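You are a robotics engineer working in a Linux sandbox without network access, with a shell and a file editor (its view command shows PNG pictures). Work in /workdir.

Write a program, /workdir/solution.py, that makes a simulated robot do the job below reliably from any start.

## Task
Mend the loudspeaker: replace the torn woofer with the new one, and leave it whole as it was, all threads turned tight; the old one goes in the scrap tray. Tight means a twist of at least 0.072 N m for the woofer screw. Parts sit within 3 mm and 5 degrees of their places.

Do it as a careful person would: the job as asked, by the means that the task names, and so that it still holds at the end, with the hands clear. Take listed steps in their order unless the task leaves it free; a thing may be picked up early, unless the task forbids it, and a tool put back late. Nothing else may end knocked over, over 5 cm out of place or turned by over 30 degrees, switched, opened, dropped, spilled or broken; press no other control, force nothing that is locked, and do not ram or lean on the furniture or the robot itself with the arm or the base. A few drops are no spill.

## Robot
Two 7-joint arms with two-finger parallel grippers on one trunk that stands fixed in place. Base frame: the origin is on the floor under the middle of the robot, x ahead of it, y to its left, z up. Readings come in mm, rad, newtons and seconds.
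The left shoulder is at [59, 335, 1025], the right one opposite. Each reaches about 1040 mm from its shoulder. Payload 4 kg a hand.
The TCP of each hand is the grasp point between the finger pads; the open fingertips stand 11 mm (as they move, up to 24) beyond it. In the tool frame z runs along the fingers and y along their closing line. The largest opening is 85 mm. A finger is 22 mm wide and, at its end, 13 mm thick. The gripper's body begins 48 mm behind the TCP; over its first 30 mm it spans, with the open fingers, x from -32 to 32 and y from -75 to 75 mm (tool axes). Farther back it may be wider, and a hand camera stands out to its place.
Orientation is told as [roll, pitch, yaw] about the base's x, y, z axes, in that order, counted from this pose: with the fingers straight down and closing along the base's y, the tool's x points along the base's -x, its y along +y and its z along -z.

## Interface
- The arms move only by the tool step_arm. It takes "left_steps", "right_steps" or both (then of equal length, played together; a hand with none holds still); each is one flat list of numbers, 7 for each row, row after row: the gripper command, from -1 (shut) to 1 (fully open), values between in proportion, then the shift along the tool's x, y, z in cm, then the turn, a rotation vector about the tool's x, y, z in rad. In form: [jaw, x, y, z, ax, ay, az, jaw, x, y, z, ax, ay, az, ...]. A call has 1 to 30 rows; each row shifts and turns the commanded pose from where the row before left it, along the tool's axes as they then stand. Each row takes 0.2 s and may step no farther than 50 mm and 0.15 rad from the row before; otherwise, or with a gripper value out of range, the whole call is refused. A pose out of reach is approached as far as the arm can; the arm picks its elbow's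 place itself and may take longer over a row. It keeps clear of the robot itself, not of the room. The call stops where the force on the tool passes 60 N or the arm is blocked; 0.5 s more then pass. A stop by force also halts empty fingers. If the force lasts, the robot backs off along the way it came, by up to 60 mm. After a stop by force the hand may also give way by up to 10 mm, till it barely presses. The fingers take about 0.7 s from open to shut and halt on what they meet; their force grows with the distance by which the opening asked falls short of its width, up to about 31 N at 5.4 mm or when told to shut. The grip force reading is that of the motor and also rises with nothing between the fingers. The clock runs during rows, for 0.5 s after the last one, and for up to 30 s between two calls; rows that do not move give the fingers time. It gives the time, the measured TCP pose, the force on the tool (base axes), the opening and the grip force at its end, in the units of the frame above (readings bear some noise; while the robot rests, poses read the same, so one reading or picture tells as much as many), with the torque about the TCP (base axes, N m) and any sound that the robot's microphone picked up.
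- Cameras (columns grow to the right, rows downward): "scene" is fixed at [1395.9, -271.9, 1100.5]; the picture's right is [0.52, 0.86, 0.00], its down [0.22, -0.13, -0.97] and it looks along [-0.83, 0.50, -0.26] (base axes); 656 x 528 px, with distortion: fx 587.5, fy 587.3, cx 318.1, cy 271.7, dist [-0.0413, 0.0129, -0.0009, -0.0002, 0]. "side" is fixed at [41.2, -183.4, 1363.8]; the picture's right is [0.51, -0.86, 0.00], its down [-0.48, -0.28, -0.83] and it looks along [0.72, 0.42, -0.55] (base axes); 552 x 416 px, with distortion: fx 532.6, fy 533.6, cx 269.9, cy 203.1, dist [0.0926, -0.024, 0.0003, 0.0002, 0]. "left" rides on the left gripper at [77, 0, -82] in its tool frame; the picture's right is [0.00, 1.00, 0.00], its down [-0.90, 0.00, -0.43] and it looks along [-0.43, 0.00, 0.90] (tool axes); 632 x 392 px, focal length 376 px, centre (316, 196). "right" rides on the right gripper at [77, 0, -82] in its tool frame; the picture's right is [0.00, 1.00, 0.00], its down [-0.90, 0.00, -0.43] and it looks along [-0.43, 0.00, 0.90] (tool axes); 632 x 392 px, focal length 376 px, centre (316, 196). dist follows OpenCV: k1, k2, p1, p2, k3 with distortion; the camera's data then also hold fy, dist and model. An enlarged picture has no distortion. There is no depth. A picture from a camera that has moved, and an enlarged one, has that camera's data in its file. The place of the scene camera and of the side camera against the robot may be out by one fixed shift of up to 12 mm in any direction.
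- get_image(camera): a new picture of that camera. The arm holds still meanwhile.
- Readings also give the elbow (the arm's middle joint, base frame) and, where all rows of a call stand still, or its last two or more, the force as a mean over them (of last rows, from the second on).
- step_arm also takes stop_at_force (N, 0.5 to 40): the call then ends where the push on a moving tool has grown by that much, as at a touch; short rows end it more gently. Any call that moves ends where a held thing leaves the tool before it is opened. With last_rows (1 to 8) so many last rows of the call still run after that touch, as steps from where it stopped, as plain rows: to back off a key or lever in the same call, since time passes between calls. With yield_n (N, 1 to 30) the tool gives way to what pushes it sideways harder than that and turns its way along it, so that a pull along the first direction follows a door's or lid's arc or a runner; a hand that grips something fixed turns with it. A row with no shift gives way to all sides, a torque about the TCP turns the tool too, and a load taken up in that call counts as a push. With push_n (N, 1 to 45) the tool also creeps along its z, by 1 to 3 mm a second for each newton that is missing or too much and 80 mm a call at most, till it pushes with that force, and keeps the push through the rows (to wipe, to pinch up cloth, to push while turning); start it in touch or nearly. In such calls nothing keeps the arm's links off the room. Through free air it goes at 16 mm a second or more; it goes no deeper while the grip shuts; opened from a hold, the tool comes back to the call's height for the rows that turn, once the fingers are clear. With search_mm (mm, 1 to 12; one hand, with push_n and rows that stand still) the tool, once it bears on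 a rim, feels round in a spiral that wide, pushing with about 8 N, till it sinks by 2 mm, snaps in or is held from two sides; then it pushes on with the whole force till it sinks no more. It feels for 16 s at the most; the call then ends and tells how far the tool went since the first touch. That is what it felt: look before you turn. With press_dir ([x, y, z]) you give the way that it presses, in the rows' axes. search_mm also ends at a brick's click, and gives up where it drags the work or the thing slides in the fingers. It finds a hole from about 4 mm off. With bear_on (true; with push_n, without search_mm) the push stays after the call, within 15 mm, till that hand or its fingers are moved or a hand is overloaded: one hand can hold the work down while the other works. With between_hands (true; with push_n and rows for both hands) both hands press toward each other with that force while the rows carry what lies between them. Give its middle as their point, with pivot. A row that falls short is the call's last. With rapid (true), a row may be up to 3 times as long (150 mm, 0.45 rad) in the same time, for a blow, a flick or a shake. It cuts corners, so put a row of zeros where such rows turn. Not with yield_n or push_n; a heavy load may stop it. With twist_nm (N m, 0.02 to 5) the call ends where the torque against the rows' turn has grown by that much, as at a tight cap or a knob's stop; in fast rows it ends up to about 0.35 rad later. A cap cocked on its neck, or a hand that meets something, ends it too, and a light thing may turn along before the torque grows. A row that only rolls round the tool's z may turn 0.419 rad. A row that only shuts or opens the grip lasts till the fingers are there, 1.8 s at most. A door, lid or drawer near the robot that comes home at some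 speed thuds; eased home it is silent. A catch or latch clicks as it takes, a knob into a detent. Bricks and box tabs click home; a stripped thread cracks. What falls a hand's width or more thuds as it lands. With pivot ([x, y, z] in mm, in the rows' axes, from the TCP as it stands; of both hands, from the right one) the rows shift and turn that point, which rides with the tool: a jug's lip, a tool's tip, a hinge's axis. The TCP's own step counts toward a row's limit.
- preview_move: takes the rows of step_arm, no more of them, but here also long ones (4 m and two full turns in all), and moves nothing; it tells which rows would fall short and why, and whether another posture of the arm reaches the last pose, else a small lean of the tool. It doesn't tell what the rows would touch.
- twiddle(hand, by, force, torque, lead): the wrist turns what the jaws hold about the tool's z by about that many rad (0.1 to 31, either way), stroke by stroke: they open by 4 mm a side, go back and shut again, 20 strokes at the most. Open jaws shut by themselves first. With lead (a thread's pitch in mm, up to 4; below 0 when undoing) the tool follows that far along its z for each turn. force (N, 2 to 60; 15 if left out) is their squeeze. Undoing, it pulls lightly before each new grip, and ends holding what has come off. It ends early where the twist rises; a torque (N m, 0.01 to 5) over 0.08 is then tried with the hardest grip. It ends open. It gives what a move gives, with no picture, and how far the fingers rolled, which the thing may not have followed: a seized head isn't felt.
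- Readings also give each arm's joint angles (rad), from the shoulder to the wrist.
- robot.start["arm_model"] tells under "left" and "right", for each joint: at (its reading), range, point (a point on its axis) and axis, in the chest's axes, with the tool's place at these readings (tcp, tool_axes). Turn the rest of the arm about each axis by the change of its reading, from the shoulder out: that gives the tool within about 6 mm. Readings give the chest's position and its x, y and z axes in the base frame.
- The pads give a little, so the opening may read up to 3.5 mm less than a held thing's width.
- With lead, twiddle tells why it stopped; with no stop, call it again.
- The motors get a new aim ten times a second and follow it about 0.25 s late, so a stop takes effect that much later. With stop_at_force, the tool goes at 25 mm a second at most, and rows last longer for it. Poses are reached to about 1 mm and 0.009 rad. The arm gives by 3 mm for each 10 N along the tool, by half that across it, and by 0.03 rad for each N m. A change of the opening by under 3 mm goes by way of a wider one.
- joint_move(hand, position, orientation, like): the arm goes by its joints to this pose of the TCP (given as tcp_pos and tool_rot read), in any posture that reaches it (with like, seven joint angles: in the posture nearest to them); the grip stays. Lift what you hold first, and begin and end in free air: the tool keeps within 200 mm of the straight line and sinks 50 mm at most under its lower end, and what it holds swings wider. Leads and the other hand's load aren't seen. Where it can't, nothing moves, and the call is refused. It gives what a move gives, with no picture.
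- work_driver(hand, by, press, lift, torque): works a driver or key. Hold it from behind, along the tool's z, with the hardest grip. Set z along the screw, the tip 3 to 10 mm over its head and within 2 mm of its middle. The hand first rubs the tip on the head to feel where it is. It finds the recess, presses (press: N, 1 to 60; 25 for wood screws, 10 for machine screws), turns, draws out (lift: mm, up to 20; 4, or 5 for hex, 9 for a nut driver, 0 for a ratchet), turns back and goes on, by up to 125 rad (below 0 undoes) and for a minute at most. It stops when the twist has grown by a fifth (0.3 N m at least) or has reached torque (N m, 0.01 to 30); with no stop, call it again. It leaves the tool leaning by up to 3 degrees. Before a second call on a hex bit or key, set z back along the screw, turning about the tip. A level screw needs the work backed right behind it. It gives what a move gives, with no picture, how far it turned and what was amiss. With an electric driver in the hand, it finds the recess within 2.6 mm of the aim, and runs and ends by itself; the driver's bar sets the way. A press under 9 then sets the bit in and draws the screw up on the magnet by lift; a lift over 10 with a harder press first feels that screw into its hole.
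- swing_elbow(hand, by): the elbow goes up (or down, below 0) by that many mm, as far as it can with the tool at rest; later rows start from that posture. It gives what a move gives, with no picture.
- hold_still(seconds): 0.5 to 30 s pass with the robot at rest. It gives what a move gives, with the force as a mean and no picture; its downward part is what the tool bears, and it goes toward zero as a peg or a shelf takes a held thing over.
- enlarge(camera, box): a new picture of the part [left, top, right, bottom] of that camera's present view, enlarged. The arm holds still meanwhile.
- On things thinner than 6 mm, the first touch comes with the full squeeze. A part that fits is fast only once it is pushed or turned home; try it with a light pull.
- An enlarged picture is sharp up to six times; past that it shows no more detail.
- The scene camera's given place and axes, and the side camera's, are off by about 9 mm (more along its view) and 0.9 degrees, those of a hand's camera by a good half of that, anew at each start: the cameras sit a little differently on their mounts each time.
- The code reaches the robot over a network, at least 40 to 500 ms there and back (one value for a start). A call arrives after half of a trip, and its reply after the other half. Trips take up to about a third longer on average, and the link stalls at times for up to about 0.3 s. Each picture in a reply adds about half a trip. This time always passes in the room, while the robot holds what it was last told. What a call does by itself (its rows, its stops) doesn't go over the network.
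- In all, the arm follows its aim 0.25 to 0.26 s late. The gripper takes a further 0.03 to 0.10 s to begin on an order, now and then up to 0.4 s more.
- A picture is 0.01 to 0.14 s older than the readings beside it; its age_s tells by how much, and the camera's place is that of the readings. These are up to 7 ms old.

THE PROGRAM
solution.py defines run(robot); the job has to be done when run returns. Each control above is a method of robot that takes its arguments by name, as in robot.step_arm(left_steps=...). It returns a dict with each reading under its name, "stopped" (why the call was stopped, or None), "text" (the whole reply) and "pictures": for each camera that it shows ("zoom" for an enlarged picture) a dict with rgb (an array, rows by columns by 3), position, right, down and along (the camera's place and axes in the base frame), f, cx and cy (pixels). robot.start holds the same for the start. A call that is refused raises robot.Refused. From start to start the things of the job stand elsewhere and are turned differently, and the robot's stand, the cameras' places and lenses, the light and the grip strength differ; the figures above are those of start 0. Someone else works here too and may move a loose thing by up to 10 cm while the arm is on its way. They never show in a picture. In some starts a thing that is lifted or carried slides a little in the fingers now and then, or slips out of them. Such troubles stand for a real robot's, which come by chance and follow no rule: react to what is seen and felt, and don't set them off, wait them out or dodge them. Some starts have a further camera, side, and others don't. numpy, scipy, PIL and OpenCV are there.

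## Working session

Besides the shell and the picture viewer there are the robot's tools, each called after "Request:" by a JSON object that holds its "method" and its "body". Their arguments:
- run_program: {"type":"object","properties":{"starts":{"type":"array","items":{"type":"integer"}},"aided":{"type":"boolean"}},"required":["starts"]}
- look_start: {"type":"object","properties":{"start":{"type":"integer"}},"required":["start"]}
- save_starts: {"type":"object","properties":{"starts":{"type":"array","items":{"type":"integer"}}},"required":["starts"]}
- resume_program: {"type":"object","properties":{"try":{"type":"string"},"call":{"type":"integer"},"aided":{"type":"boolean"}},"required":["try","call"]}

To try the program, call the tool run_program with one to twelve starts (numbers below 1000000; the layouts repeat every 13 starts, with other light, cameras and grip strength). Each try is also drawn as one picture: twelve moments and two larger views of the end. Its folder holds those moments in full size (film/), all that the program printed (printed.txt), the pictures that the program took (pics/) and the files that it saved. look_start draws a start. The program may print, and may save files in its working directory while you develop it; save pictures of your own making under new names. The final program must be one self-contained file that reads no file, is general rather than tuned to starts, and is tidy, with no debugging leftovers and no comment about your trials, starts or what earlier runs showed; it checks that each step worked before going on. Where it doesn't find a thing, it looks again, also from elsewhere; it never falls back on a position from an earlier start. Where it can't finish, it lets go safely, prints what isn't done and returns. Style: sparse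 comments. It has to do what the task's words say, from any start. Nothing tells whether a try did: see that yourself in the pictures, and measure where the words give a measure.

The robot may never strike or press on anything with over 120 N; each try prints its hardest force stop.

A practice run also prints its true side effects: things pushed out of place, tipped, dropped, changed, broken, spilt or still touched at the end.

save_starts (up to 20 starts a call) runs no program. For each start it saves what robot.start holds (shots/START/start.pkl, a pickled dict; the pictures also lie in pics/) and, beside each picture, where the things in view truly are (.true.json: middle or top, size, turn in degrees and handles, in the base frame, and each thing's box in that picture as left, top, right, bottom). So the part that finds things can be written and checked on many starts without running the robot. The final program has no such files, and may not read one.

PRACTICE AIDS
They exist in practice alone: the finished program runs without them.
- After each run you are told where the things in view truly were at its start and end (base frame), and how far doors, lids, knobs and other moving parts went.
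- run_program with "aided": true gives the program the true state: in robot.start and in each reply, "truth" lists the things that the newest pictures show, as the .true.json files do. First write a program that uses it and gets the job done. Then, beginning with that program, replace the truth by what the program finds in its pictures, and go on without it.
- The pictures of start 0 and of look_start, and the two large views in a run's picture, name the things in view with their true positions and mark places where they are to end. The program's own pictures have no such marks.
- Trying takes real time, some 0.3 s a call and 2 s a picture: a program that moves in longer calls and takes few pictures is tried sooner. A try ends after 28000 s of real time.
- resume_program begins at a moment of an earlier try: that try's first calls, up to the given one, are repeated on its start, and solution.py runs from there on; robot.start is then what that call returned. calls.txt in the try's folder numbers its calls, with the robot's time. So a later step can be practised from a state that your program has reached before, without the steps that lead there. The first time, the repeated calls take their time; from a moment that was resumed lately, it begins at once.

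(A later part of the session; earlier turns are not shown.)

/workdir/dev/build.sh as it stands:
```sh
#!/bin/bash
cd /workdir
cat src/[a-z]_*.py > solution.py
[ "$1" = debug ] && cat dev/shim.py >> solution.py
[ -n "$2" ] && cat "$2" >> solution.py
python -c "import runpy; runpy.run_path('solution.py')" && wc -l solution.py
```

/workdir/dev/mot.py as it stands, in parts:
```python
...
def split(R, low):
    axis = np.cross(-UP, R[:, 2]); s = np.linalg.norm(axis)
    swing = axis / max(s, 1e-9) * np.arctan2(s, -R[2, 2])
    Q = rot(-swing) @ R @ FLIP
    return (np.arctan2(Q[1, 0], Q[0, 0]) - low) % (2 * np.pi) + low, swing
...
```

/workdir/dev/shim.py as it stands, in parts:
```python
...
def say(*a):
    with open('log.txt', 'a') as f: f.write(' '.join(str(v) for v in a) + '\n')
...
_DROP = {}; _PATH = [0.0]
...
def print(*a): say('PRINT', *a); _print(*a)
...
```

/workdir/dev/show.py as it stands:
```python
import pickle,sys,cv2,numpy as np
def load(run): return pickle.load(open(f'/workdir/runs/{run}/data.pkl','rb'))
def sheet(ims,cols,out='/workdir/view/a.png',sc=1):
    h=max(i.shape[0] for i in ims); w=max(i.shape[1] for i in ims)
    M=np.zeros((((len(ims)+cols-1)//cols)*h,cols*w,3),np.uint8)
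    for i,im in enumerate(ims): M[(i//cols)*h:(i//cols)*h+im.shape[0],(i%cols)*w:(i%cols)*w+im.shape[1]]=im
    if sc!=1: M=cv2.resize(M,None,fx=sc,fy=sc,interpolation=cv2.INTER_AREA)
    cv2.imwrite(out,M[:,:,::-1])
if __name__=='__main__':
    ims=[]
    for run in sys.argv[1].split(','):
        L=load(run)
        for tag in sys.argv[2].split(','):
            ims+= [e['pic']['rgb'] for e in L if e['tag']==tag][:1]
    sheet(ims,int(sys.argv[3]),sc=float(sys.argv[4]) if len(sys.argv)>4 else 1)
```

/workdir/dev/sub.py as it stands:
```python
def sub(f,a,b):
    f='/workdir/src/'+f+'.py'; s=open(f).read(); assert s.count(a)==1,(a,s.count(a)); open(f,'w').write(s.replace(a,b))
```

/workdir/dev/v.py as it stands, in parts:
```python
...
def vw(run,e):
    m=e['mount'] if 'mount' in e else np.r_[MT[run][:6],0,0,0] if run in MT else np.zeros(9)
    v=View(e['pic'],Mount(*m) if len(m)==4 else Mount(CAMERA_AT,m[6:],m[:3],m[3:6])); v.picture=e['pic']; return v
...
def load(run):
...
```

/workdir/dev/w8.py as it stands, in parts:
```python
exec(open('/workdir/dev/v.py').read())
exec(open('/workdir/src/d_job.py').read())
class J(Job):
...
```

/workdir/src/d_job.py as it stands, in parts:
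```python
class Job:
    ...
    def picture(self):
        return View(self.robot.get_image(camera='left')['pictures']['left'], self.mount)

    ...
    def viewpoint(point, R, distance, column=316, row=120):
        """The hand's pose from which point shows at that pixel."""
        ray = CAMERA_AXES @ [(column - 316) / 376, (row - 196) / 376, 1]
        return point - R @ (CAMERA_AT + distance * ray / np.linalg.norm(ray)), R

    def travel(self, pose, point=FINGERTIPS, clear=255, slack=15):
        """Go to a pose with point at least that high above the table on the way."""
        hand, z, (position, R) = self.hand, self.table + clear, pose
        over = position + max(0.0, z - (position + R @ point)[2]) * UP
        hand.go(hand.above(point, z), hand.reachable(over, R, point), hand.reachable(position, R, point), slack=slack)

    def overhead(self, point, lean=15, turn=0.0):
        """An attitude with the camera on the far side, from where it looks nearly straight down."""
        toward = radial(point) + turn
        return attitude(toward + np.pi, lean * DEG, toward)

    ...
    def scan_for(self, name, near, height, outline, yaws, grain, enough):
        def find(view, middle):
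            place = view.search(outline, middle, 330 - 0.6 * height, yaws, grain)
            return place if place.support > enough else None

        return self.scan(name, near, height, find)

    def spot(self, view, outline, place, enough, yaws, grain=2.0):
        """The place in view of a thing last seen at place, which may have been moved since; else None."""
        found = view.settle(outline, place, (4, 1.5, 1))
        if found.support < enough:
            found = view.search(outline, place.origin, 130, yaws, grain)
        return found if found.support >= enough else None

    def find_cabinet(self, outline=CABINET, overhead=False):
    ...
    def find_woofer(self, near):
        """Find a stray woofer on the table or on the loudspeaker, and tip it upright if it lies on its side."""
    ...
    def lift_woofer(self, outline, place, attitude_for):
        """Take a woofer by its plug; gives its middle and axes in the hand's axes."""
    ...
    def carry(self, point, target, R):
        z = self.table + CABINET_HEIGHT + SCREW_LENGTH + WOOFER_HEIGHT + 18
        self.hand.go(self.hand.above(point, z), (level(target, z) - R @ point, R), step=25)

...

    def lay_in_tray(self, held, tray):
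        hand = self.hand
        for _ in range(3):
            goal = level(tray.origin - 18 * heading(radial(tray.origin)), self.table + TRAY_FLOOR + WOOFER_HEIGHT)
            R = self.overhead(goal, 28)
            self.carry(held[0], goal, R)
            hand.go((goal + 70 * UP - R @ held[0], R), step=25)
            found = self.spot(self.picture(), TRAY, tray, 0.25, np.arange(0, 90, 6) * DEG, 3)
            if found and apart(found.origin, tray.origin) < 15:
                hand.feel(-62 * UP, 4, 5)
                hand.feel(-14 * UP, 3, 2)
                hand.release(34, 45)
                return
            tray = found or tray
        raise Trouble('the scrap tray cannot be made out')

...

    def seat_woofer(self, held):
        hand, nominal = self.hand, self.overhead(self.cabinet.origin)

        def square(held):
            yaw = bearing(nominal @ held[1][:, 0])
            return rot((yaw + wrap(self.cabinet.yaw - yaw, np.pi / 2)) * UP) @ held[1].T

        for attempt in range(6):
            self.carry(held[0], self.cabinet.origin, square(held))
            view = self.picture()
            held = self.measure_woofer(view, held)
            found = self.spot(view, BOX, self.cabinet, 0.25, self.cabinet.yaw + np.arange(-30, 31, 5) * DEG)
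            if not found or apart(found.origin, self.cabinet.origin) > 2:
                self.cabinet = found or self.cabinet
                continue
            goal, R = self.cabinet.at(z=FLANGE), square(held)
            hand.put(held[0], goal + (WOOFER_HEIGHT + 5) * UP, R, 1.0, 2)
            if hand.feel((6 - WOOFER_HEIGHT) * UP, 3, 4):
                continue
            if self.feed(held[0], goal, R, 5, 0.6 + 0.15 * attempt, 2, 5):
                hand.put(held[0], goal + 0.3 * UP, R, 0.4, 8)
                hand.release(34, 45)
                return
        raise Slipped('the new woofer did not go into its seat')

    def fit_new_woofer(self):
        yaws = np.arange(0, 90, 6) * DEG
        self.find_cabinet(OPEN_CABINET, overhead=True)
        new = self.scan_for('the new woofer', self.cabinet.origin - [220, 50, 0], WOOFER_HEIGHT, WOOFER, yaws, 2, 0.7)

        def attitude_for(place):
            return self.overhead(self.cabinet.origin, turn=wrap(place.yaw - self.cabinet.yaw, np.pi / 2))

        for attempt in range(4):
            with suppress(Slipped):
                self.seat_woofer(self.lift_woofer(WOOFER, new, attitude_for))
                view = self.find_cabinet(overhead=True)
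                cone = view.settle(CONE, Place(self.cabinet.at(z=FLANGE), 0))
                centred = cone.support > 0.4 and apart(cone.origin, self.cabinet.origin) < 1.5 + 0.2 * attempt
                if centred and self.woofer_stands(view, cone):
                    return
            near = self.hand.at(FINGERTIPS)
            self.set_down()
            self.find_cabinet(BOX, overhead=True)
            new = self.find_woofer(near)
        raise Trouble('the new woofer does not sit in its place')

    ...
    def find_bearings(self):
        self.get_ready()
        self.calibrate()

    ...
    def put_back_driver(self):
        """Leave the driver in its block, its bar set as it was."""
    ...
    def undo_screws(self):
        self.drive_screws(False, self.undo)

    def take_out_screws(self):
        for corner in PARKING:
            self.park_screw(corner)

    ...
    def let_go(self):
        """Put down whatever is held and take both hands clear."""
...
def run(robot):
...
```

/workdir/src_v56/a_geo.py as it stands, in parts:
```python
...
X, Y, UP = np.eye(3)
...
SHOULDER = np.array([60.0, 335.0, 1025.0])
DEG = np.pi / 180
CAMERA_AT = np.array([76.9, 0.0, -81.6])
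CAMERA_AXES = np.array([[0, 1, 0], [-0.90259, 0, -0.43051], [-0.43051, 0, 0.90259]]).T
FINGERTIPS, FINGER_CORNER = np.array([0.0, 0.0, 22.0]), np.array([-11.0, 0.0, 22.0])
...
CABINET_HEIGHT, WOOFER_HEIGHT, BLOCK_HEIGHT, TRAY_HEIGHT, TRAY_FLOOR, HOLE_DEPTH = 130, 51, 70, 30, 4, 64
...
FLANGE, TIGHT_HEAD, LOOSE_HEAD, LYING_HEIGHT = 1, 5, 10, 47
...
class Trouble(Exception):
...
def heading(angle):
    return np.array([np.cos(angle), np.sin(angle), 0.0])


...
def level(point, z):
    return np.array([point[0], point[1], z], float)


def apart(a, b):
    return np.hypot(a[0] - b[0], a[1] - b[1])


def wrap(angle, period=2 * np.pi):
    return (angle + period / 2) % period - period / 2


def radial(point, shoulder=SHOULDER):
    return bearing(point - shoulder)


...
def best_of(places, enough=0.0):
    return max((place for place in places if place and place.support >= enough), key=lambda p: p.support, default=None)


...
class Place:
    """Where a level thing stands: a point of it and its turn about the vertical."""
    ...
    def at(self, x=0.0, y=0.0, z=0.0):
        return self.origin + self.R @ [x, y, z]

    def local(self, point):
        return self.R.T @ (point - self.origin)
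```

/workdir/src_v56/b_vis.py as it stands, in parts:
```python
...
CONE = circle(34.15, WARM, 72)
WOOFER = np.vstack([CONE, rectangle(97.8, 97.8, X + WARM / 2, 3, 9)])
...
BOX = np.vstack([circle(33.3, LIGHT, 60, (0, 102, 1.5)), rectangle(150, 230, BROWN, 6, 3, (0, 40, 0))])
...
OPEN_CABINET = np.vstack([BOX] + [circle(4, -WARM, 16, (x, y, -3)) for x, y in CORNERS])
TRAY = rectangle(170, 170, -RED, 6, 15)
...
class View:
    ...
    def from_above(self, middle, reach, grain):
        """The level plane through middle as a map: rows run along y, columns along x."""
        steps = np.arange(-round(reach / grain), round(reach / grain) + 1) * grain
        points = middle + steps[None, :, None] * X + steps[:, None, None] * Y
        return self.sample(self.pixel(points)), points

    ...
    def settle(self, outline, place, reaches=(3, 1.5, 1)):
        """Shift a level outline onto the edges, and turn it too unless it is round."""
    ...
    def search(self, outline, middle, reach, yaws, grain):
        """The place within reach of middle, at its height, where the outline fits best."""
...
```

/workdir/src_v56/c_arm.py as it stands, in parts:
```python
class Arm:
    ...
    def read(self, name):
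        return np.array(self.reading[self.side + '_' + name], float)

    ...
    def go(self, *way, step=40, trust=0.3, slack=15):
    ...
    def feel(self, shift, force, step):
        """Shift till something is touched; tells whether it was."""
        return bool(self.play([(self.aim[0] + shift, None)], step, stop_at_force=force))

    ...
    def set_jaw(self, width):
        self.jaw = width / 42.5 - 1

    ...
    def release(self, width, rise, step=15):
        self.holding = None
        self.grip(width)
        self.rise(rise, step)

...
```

```bash
cd /workdir; cp -r src src_v59; python - <<'E'
exec(open('/workdir/dev/sub.py').read())
s=open('/workdir/src/d_job.py').read()
a=s.index('    def lay_in_tray(self'); b=s.index('    def seat_woofer(self')
new='''    def lay_in_tray(self, held):
        hand = self.hand
        for _ in range(3):
            middle = self.tray.origin
            goal = level(middle - 18 * heading(radial(middle)), self.table + TRAY_FLOOR + WOOFER_HEIGHT)
            R = self.overhead(goal, 28)
            self.carry(held[0], goal, R)
            hand.go((goal + 70 * UP - R @ held[0], R), step=25)
            found = self.spot(self.picture(), TRAY, self.tray, 0.25, QUARTER_TURN, 3)
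            if found and apart(found.origin, middle) < 15:
                hand.feel(-62 * UP, 4, 5)
                hand.feel(-14 * UP, 3, 2)
                hand.release(34, 45)
                return
            self.tray = found or self.tray
        raise Trouble('the scrap tray cannot be made out')

    def tray_is_filled(self):
        middle = self.tray.origin
        self.hand.set_jaw(85)
        self.travel(self.viewpoint(middle, self.overhead(middle, 28), 350), slack=200)
        view = self.picture()
        self.tray = best_of([view.settle(TRAY, self.tray), view.search(TRAY, middle, 130, QUARTER_TURN, 3)])
        red, _, blue = view.from_above(self.tray.origin, 62, 2)[0].T
        return np.mean(red < 1.45 * blue) > 0.1

    def bring_to_tray(self, old):
        """A woofer that falls on the way is taken up and laid down again, even out of the tray."""
        for _ in range(5):
            with suppress(Slipped):
                self.lay_in_tray(self.lift_woofer(CONE, old, lambda place: self.overhead(place.origin, 28)))
            near = self.hand.at(FINGERTIPS)
            if self.tray_is_filled() and laid:
                return
            self.find_cabinet(BOX, overhead=True)
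            old = self.find_woofer(near)
        raise Trouble('the torn woofer could not be brought to the tray')

    def scrap_old_woofer(self):
        near = self.cabinet.origin + [190, -20, 0]
        self.tray = self.scan_for('the scrap tray', near, TRAY_HEIGHT, TRAY, QUARTER_TURN, 3, 0.45)
        self.find_cabinet(overhead=True)
        try:
            self.bring_to_tray(Place(self.cabinet.at(z=FLANGE), self.cabinet.yaw))
        except Trouble:
            if self.hand.holding or not self.tray_is_filled():
                raise
        self.scrapped = True

'''
new=new.replace('''        for _ in range(5):
            with suppress(Slipped):
                self.lay_in_tray(self.lift_woofer(CONE, old, lambda place: self.overhead(place.origin, 28)))
            near = self.hand.at(FINGERTIPS)
            if self.tray_is_filled() and laid:
                return
            self.find_cabinet(BOX, overhead=True)
''','''        for _ in range(5):
            with suppress(Slipped):
                self.lay_in_tray(self.lift_woofer(CONE, old, lambda place: self.overhead(place.origin, 28)))
                if self.tray_is_filled():
                    return
            near = self.hand.at(FINGERTIPS)
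            self.tray_is_filled()
            self.find_cabinet(BOX, overhead=True)
''')
open('/workdir/src/d_job.py','w').write(s[:a]+new+s[b:])
E
grep -n "np.arange(0, 90, 6)\|self.scrap\b\|yaws" src/d_job.py
```

```text
14:        self.cabinet = self.dock = self.tip = self.driver_axes = self.scrap = None
66:    def scan_for(self, name, near, height, outline, yaws, grain, enough):
68:            place = view.search(outline, middle, 330 - 0.6 * height, yaws, grain)
73:    def spot(self, view, outline, place, enough, yaws, grain=2.0):
77:            found = view.search(outline, place.origin, 130, yaws, grain)
81:        yaws = np.arange(0, 360, 6) * DEG
84:                self.cabinet = self.scan_for('the loudspeaker', (620, 70), CABINET_HEIGHT, outline, yaws, 3, 0.5)
95:            found = self.spot(view, outline, self.cabinet, 0.4, yaws)
588:            if self.scrap is None:
590:            return apart(place.origin, self.scrap) > 110
593:            def places(outline, heights, yaws):
595:                return filter(wanted, (view.search(outline, spot, 62, yaws, 2.5) for spot in spots))
622:        hand, yaws = self.hand, np.arange(0, 90, 6) * DEG
628:            found = best_of([self.spot(view, outline, Place(place.at(z=z), place.yaw), 0.45, yaws) for z in (0, 3.5)])
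745:        yaws = np.arange(0, 90, 6) * DEG
747:        new = self.scan_for('the new woofer', self.cabinet.origin - [220, 50, 0], WOOFER_HEIGHT, WOOFER, yaws, 2, 0.7)
```

```bash
cd /workdir; cat > dev/z3.py <<'E'
exec(open('/workdir/dev/v.py').read())
import re
Q=np.arange(0,90,6)*DEG
from multiprocessing import Pool
def one(run):
    L=load(run); log=open(f'/workdir/runs/{run}/log.txt').read()
    m=re.findall(r'# search TRAY \[([^\]]*)\] (\S+)',log)
    if not m: return ''
    tray=Place(np.array(m[0][0].split(),float),float(m[0][1])*DEG); out=run[4:]
    for e in L:
        if e['tag'] in ('scrap_old_woofer/lay_in_tray','scrap_old_woofer'):
            v=vw(run,e); a=v.settle(TRAY,tray,(4,1.5,1)); t=time.time(); b=v.search(TRAY,tray.origin,130,Q,3); t=time.time()-t
            out+=' | %s %.1f %.2f / %.1f %.2f'%(e['tag'][17:20],apart(a.origin,tray.origin),a.support,apart(b.origin,tray.origin),b.support)
    return out
runs=[f.split('/')[-1] for p in ('052','057','059') for f in sorted(glob.glob(f'/workdir/runs/{p}_*'))]
with Pool(4) as p: print('\n'.join(p.map(one,runs)))
E
python dev/z3.py
```

```text
start146 | lay 0.4 0.51 / 0.4 0.50 |  0.3 1.00 / 0.3 1.00
start147 | lay 0.6 0.50 / 0.6 0.50 |  0.4 0.99 / 0.4 0.99
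start148 | lay 0.7 0.50 / 0.7 0.50 |  0.2 0.99 / 0.2 0.99
start149 | lay 0.6 0.57 / 0.6 0.57 |  0.2 1.00 / 0.2 1.00
start150 | lay 1.0 0.50 / 1.0 0.50 |  0.3 1.00 / 0.4 1.00
start151 | lay 0.2 0.50 / 0.2 0.50 |  0.3 0.99 / 0.3 0.99
start152 | lay 0.4 0.48 / 0.4 0.48 |  0.3 1.00 / 0.3 1.00
start153 | lay 0.2 0.48 / 0.2 0.48 |  0.2 0.99 / 0.2 0.99
start154 | lay 0.3 0.46 / 0.3 0.46 |  0.2 0.99 / 0.2 0.99
start155 | lay 0.6 0.43 / 0.6 0.43 |  0.2 1.00 / 0.2 1.00
start156 | lay 0.7 0.50 / 0.7 0.50 |  0.4 1.00 / 0.4 1.00
start157 | lay 0.4 0.50 / 0.4 0.50 |  0.5 0.98 / 0.5 0.98
start158 | lay 0.1 0.50 / 0.1 0.50 |  0.1 1.00 / 0.1 1.00
start159 | lay 0.8 0.50 / 0.8 0.50 |  0.1 1.00 / 0.0 1.00
start160 | lay 0.7 0.50 / 0.8 0.50 |  0.2 0.99 / 0.2 0.99
start161 | lay 0.6 0.50 / 0.6 0.50 |  0.4 0.98 / 0.4 0.98
start162 | lay 0.5 0.51 / 0.5 0.51 |  0.2 1.00 / 0.2 1.00
start163 | lay 0.2 0.51 / 0.2 0.51 |  0.1 1.00 / 0.1 1.00
start164 | lay 0.3 0.50 / 0.3 0.48 |  0.1 1.00 / 0.1 1.00
start165 | lay 0.3 0.50 / 0.3 0.50 |  0.3 1.00 / 0.3 1.00
start166 | lay 0.2 0.46 / 0.2 0.46 |  0.4 1.00 / 0.4 1.00
start167 | lay 0.6 0.50 / 0.7 0.49 |  0.6 1.00 / 0.6 1.00
start168 | lay 0.4 0.52 / 0.4 0.52 |  0.2 1.00 / 0.2 1.00
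start169 | lay 0.7 0.50 / 0.7 0.50 |  0.4 1.00 / 0.4 1.00
start170 | lay 0.6 0.50 / 0.6 0.50 |  0.2 1.00 / 0.2 1.00
start171 | lay 1.9 0.50 / 1.9 0.50 |  0.3 1.00 / 0.3 1.00
start172 |  0.5 1.00 / 0.5 1.00 | lay 0.2 0.50 / 0.2 0.50 |  0.4 1.00 / 0.3 1.00
start173 |  1.2 0.40 / 23.5 0.82
start174 | lay 0.6 0.50 / 0.6 0.50 |  0.3 1.00 / 0.3 1.00
start175 | lay 0.6 0.50 / 0.6 0.50 |  0.1 0.99 / 0.1 0.99
start176 | lay 0.9 0.51 / 0.9 0.50 |  0.5 1.00 / 0.5 1.00
start177 |  0.4 1.00 / 0.4 1.00 | lay 0.7 0.51 / 0.7 0.51 |  0.3 1.00 / 0.3 1.00
start178 | lay 0.2 0.50 / 0.2 0.50 |  0.4 1.00 / 0.4 1.00
start179 | lay 0.9 0.47 / 0.9 0.47 |  0.1 1.00 / 0.1 1.00
start180 | lay 0.9 0.48 / 0.9 0.48 |  0.0 1.00 / 0.0 1.00
start181 | lay 0.4 0.48 / 36.9 0.21 |  0.3 0.99 / 0.3 0.99
```

```bash
cd /workdir; cat > dev/z4.py <<'E'
exec(open('/workdir/dev/v.py').read())
import re, collections
Q=np.arange(0,90,6)*DEG
from multiprocessing import Pool
def one(run):
    L={e['n']:e for e in load(run)}; T=open(f'/workdir/runs/{run}/log.txt').read().split('\n'); out=[]; n=None
    for l in T:
        m=re.match(r'  (\d+) (get_image|\d+|enlarge) ?(\S*)',l)
        if m: n=int(m[1]) if m[2]=='get_image' and m[3].split('/')[-1] in ('find_cabinet','lift_woofer','seat_woofer') else None; continue
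        m=re.match(r'#    settle (\w+) \[([^\]]*)\] (\S+) sup (\S+)',l)
        if m and n and n in L:
            e=L[n]; tag=e['tag'].split('/')[-1]
            if tag=='find_cabinet' and m[1]=='CONE': continue
            a=Place(np.array(m[2].split(),float),float(m[3])*DEG,float(m[4]))
            if a.support>=0.6: out.append((tag,m[1],None)); continue
            yaws={'find_cabinet':np.arange(0,360,6)*DEG,'lift_woofer':Q,'seat_woofer':a.yaw+np.arange(-30,31,5)*DEG}[tag]
            t=time.time(); b=vw(run,e).search(globals()[m[1]],a.origin,130,yaws,2.0); t=time.time()-t
            out.append((tag,m[1],(run,n,a.support,round(b.support,2),round(apart(a.origin,b.origin),1),round(wrap(a.yaw-b.yaw,np.pi/2)/DEG,1),round(t,1))))
    return out
runs=[f.split('/')[-1] for p in ('049','052','057','059') for f in sorted(glob.glob(f'/workdir/runs/{p}_*'))]
with Pool(4) as p: R=sum(p.map(one,runs),[])
C=collections.defaultdict(list)
for t,o,r in R: C[t,o].append(r)
for k,v in C.items():
    low=[r for r in v if r]; print(k,len(v),'low',len(low),'sup',low and np.percentile([r[2] for r in low],[0,50,100]),'time',low and np.mean([r[-1] for r in low]))
    for r in low:
        if r[3]>r[2] and r[4]>0.4: print('   ',r)
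E
python dev/z4.py
```

```text
('find_cabinet', 'CABINET') 591 low 0 sup [] time []
('lift_woofer', 'CONE') 100 low 50 sup [0.32 0.38 0.46] time 0.29
('find_cabinet', 'OPEN_CABINET') 48 low 2 sup [0.57 0.58 0.59] time 4.6
('lift_woofer', 'WOOFER') 118 low 67 sup [0.02 0.28 0.49] time 0.5149253731343284
    ('049_start137', 196, 0.25, np.float64(0.36), np.float64(1.0), np.float64(-2.5), 0.4)
    ('049_start139', 187, 0.04, np.float64(0.11), np.float64(38.0), np.float64(-12.6), 0.6)
    ('049_start139', 189, 0.03, np.float64(0.54), np.float64(65.0), np.float64(-1.9), 0.5)
    ('049_start139', 189, 0.04, np.float64(0.53), np.float64(64.6), np.float64(-4.7), 0.3)
    ('052_start148', 194, 0.03, np.float64(0.9), np.float64(54.3), np.float64(1.6), 0.4)
    ('052_start148', 194, 0.04, np.float64(0.38), np.float64(54.6), np.float64(-1.4), 0.6)
    ('057_start160', 201, 0.27, np.float64(0.33), np.float64(0.9), np.float64(-2.2), 0.3)
    ('057_start160', 218, 0.17, np.float64(0.29), np.float64(0.6), np.float64(35.3), 0.5)
    ('059_start170', 198, 0.02, np.float64(0.57), np.float64(60.8), np.float64(-4.8), 0.6)
    ('059_start170', 198, 0.02, np.float64(0.39), np.float64(61.0), np.float64(-4.6), 0.4)
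    ('059_start170', 200, 0.08, np.float64(0.87), np.float64(34.0), np.float64(3.3), 0.5)
    ('059_start170', 200, 0.07, np.float64(0.47), np.float64(32.0), np.float64(-0.6), 0.6)
    ('059_start176', 197, 0.27, np.float64(0.38), np.float64(0.9), np.float64(-2.7), 0.5)
    ('059_start178', 217, 0.27, np.float64(0.28), np.float64(1.2), np.float64(2.2), 0.4)
('seat_woofer', 'BOX') 53 low 48 sup [0.38 0.52 0.59] time 1.0041666666666667
('find_cabinet', 'BOX') 8 low 0 sup [] time []
```

```bash
cd /workdir; python - <<'E'
exec(open('/workdir/dev/sub.py').read())
sub('d_job','''        found = view.settle(outline, place, (4, 1.5, 1))
        if found.support < enough:
            found = view.search(outline, place.origin, 130, yaws, grain)
        return found if found.support >= enough else None
''','''        there = view.settle(outline, place, (4, 1.5, 1))
        return best_of([there, there.support < 0.6 and view.search(outline, place.origin, 130, yaws, grain)], enough)
''')
sub('d_job','''        self.tray = best_of([view.settle(TRAY, self.tray), view.search(TRAY, middle, 130, QUARTER_TURN, 3)])
''','''        self.tray = self.spot(view, TRAY, self.tray, 0.25, QUARTER_TURN, 3) or self.tray
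''')
sub('d_job','''            self.tray_is_filled()
            self.find_cabinet(BOX''','''            self.find_cabinet(BOX''')
sub('d_job','''self.tip = self.driver_axes = self.scrap = None
        self.green_side, self.was_inward = 1, None''','''self.tray = self.tip = self.driver_axes = None
        self.green_side, self.was_inward, self.scrapped = 1, None, False''')
sub('d_job','''            if self.scrap is None:
                return self.cabinet.local(place.origin)[0] > -110
            return apart(place.origin, self.scrap) > 110
''','''            if self.scrapped:
                return apart(place.origin, self.tray.origin) > 110
            return self.cabinet.local(place.origin)[0] > -110
''')
sub('d_job','''        hand, yaws = self.hand, np.arange(0, 90, 6) * DEG
        for attempt in range(6):''','''        hand = self.hand
        for attempt in range(6):''')
sub('d_job','''            found = best_of([self.spot(view, outline, Place(place.at(z=z), place.yaw), 0.45, yaws) for z in (0, 3.5)])
''','''            guesses = [Place(place.at(z=z), place.yaw) for z in (0, 3.5)]
            found = best_of(self.spot(view, outline, guess, 0.45, QUARTER_TURN) for guess in guesses)
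''')
sub('d_job','''        yaws = np.arange(0, 90, 6) * DEG
        self.find_cabinet(OPEN_CABINET, overhead=True)
        new = self.scan_for('the new woofer', self.cabinet.origin - [220, 50, 0], WOOFER_HEIGHT, WOOFER, yaws, 2, 0.7)
''','''        self.find_cabinet(OPEN_CABINET, overhead=True)
        near = self.cabinet.origin - [220, 50, 0]
        new = self.scan_for('the new woofer', near, WOOFER_HEIGHT, WOOFER, QUARTER_TURN, 2, 0.7)
''')
sub('a_geo','''DEG = np.pi / 180
''','''DEG = np.pi / 180
QUARTER_TURN = np.arange(0, 90, 6) * DEG
''')
E
cat > dev/x14.py <<'E'


# practice only: let the torn woofer fall near the tray and recover it
def _run(robot):
    j = Job(robot); j.find_bearings(); j.undo_screws(); j.put_back_driver(); j.take_out_screws()
    rng = np.random.default_rng(int(abs(robot.start['left_tcp_pos'][0] * 1000 + robot.start['right_tcp_pos'][1] * 10)))
    _DROP['woofer'] = [rng.uniform(185, 330)] + ([rng.uniform(60, 230)] if rng.random() < 0.5 else []); say('#PLAN', _DROP)
    try: j.scrap_old_woofer(); print('scrapped')
    except Trouble as e: print('stopped', e)
    j.let_go()
E
dev/build.sh debug dev/x14.py; awk 'length>120' src/*.py
```

```text
1384 solution.py
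```

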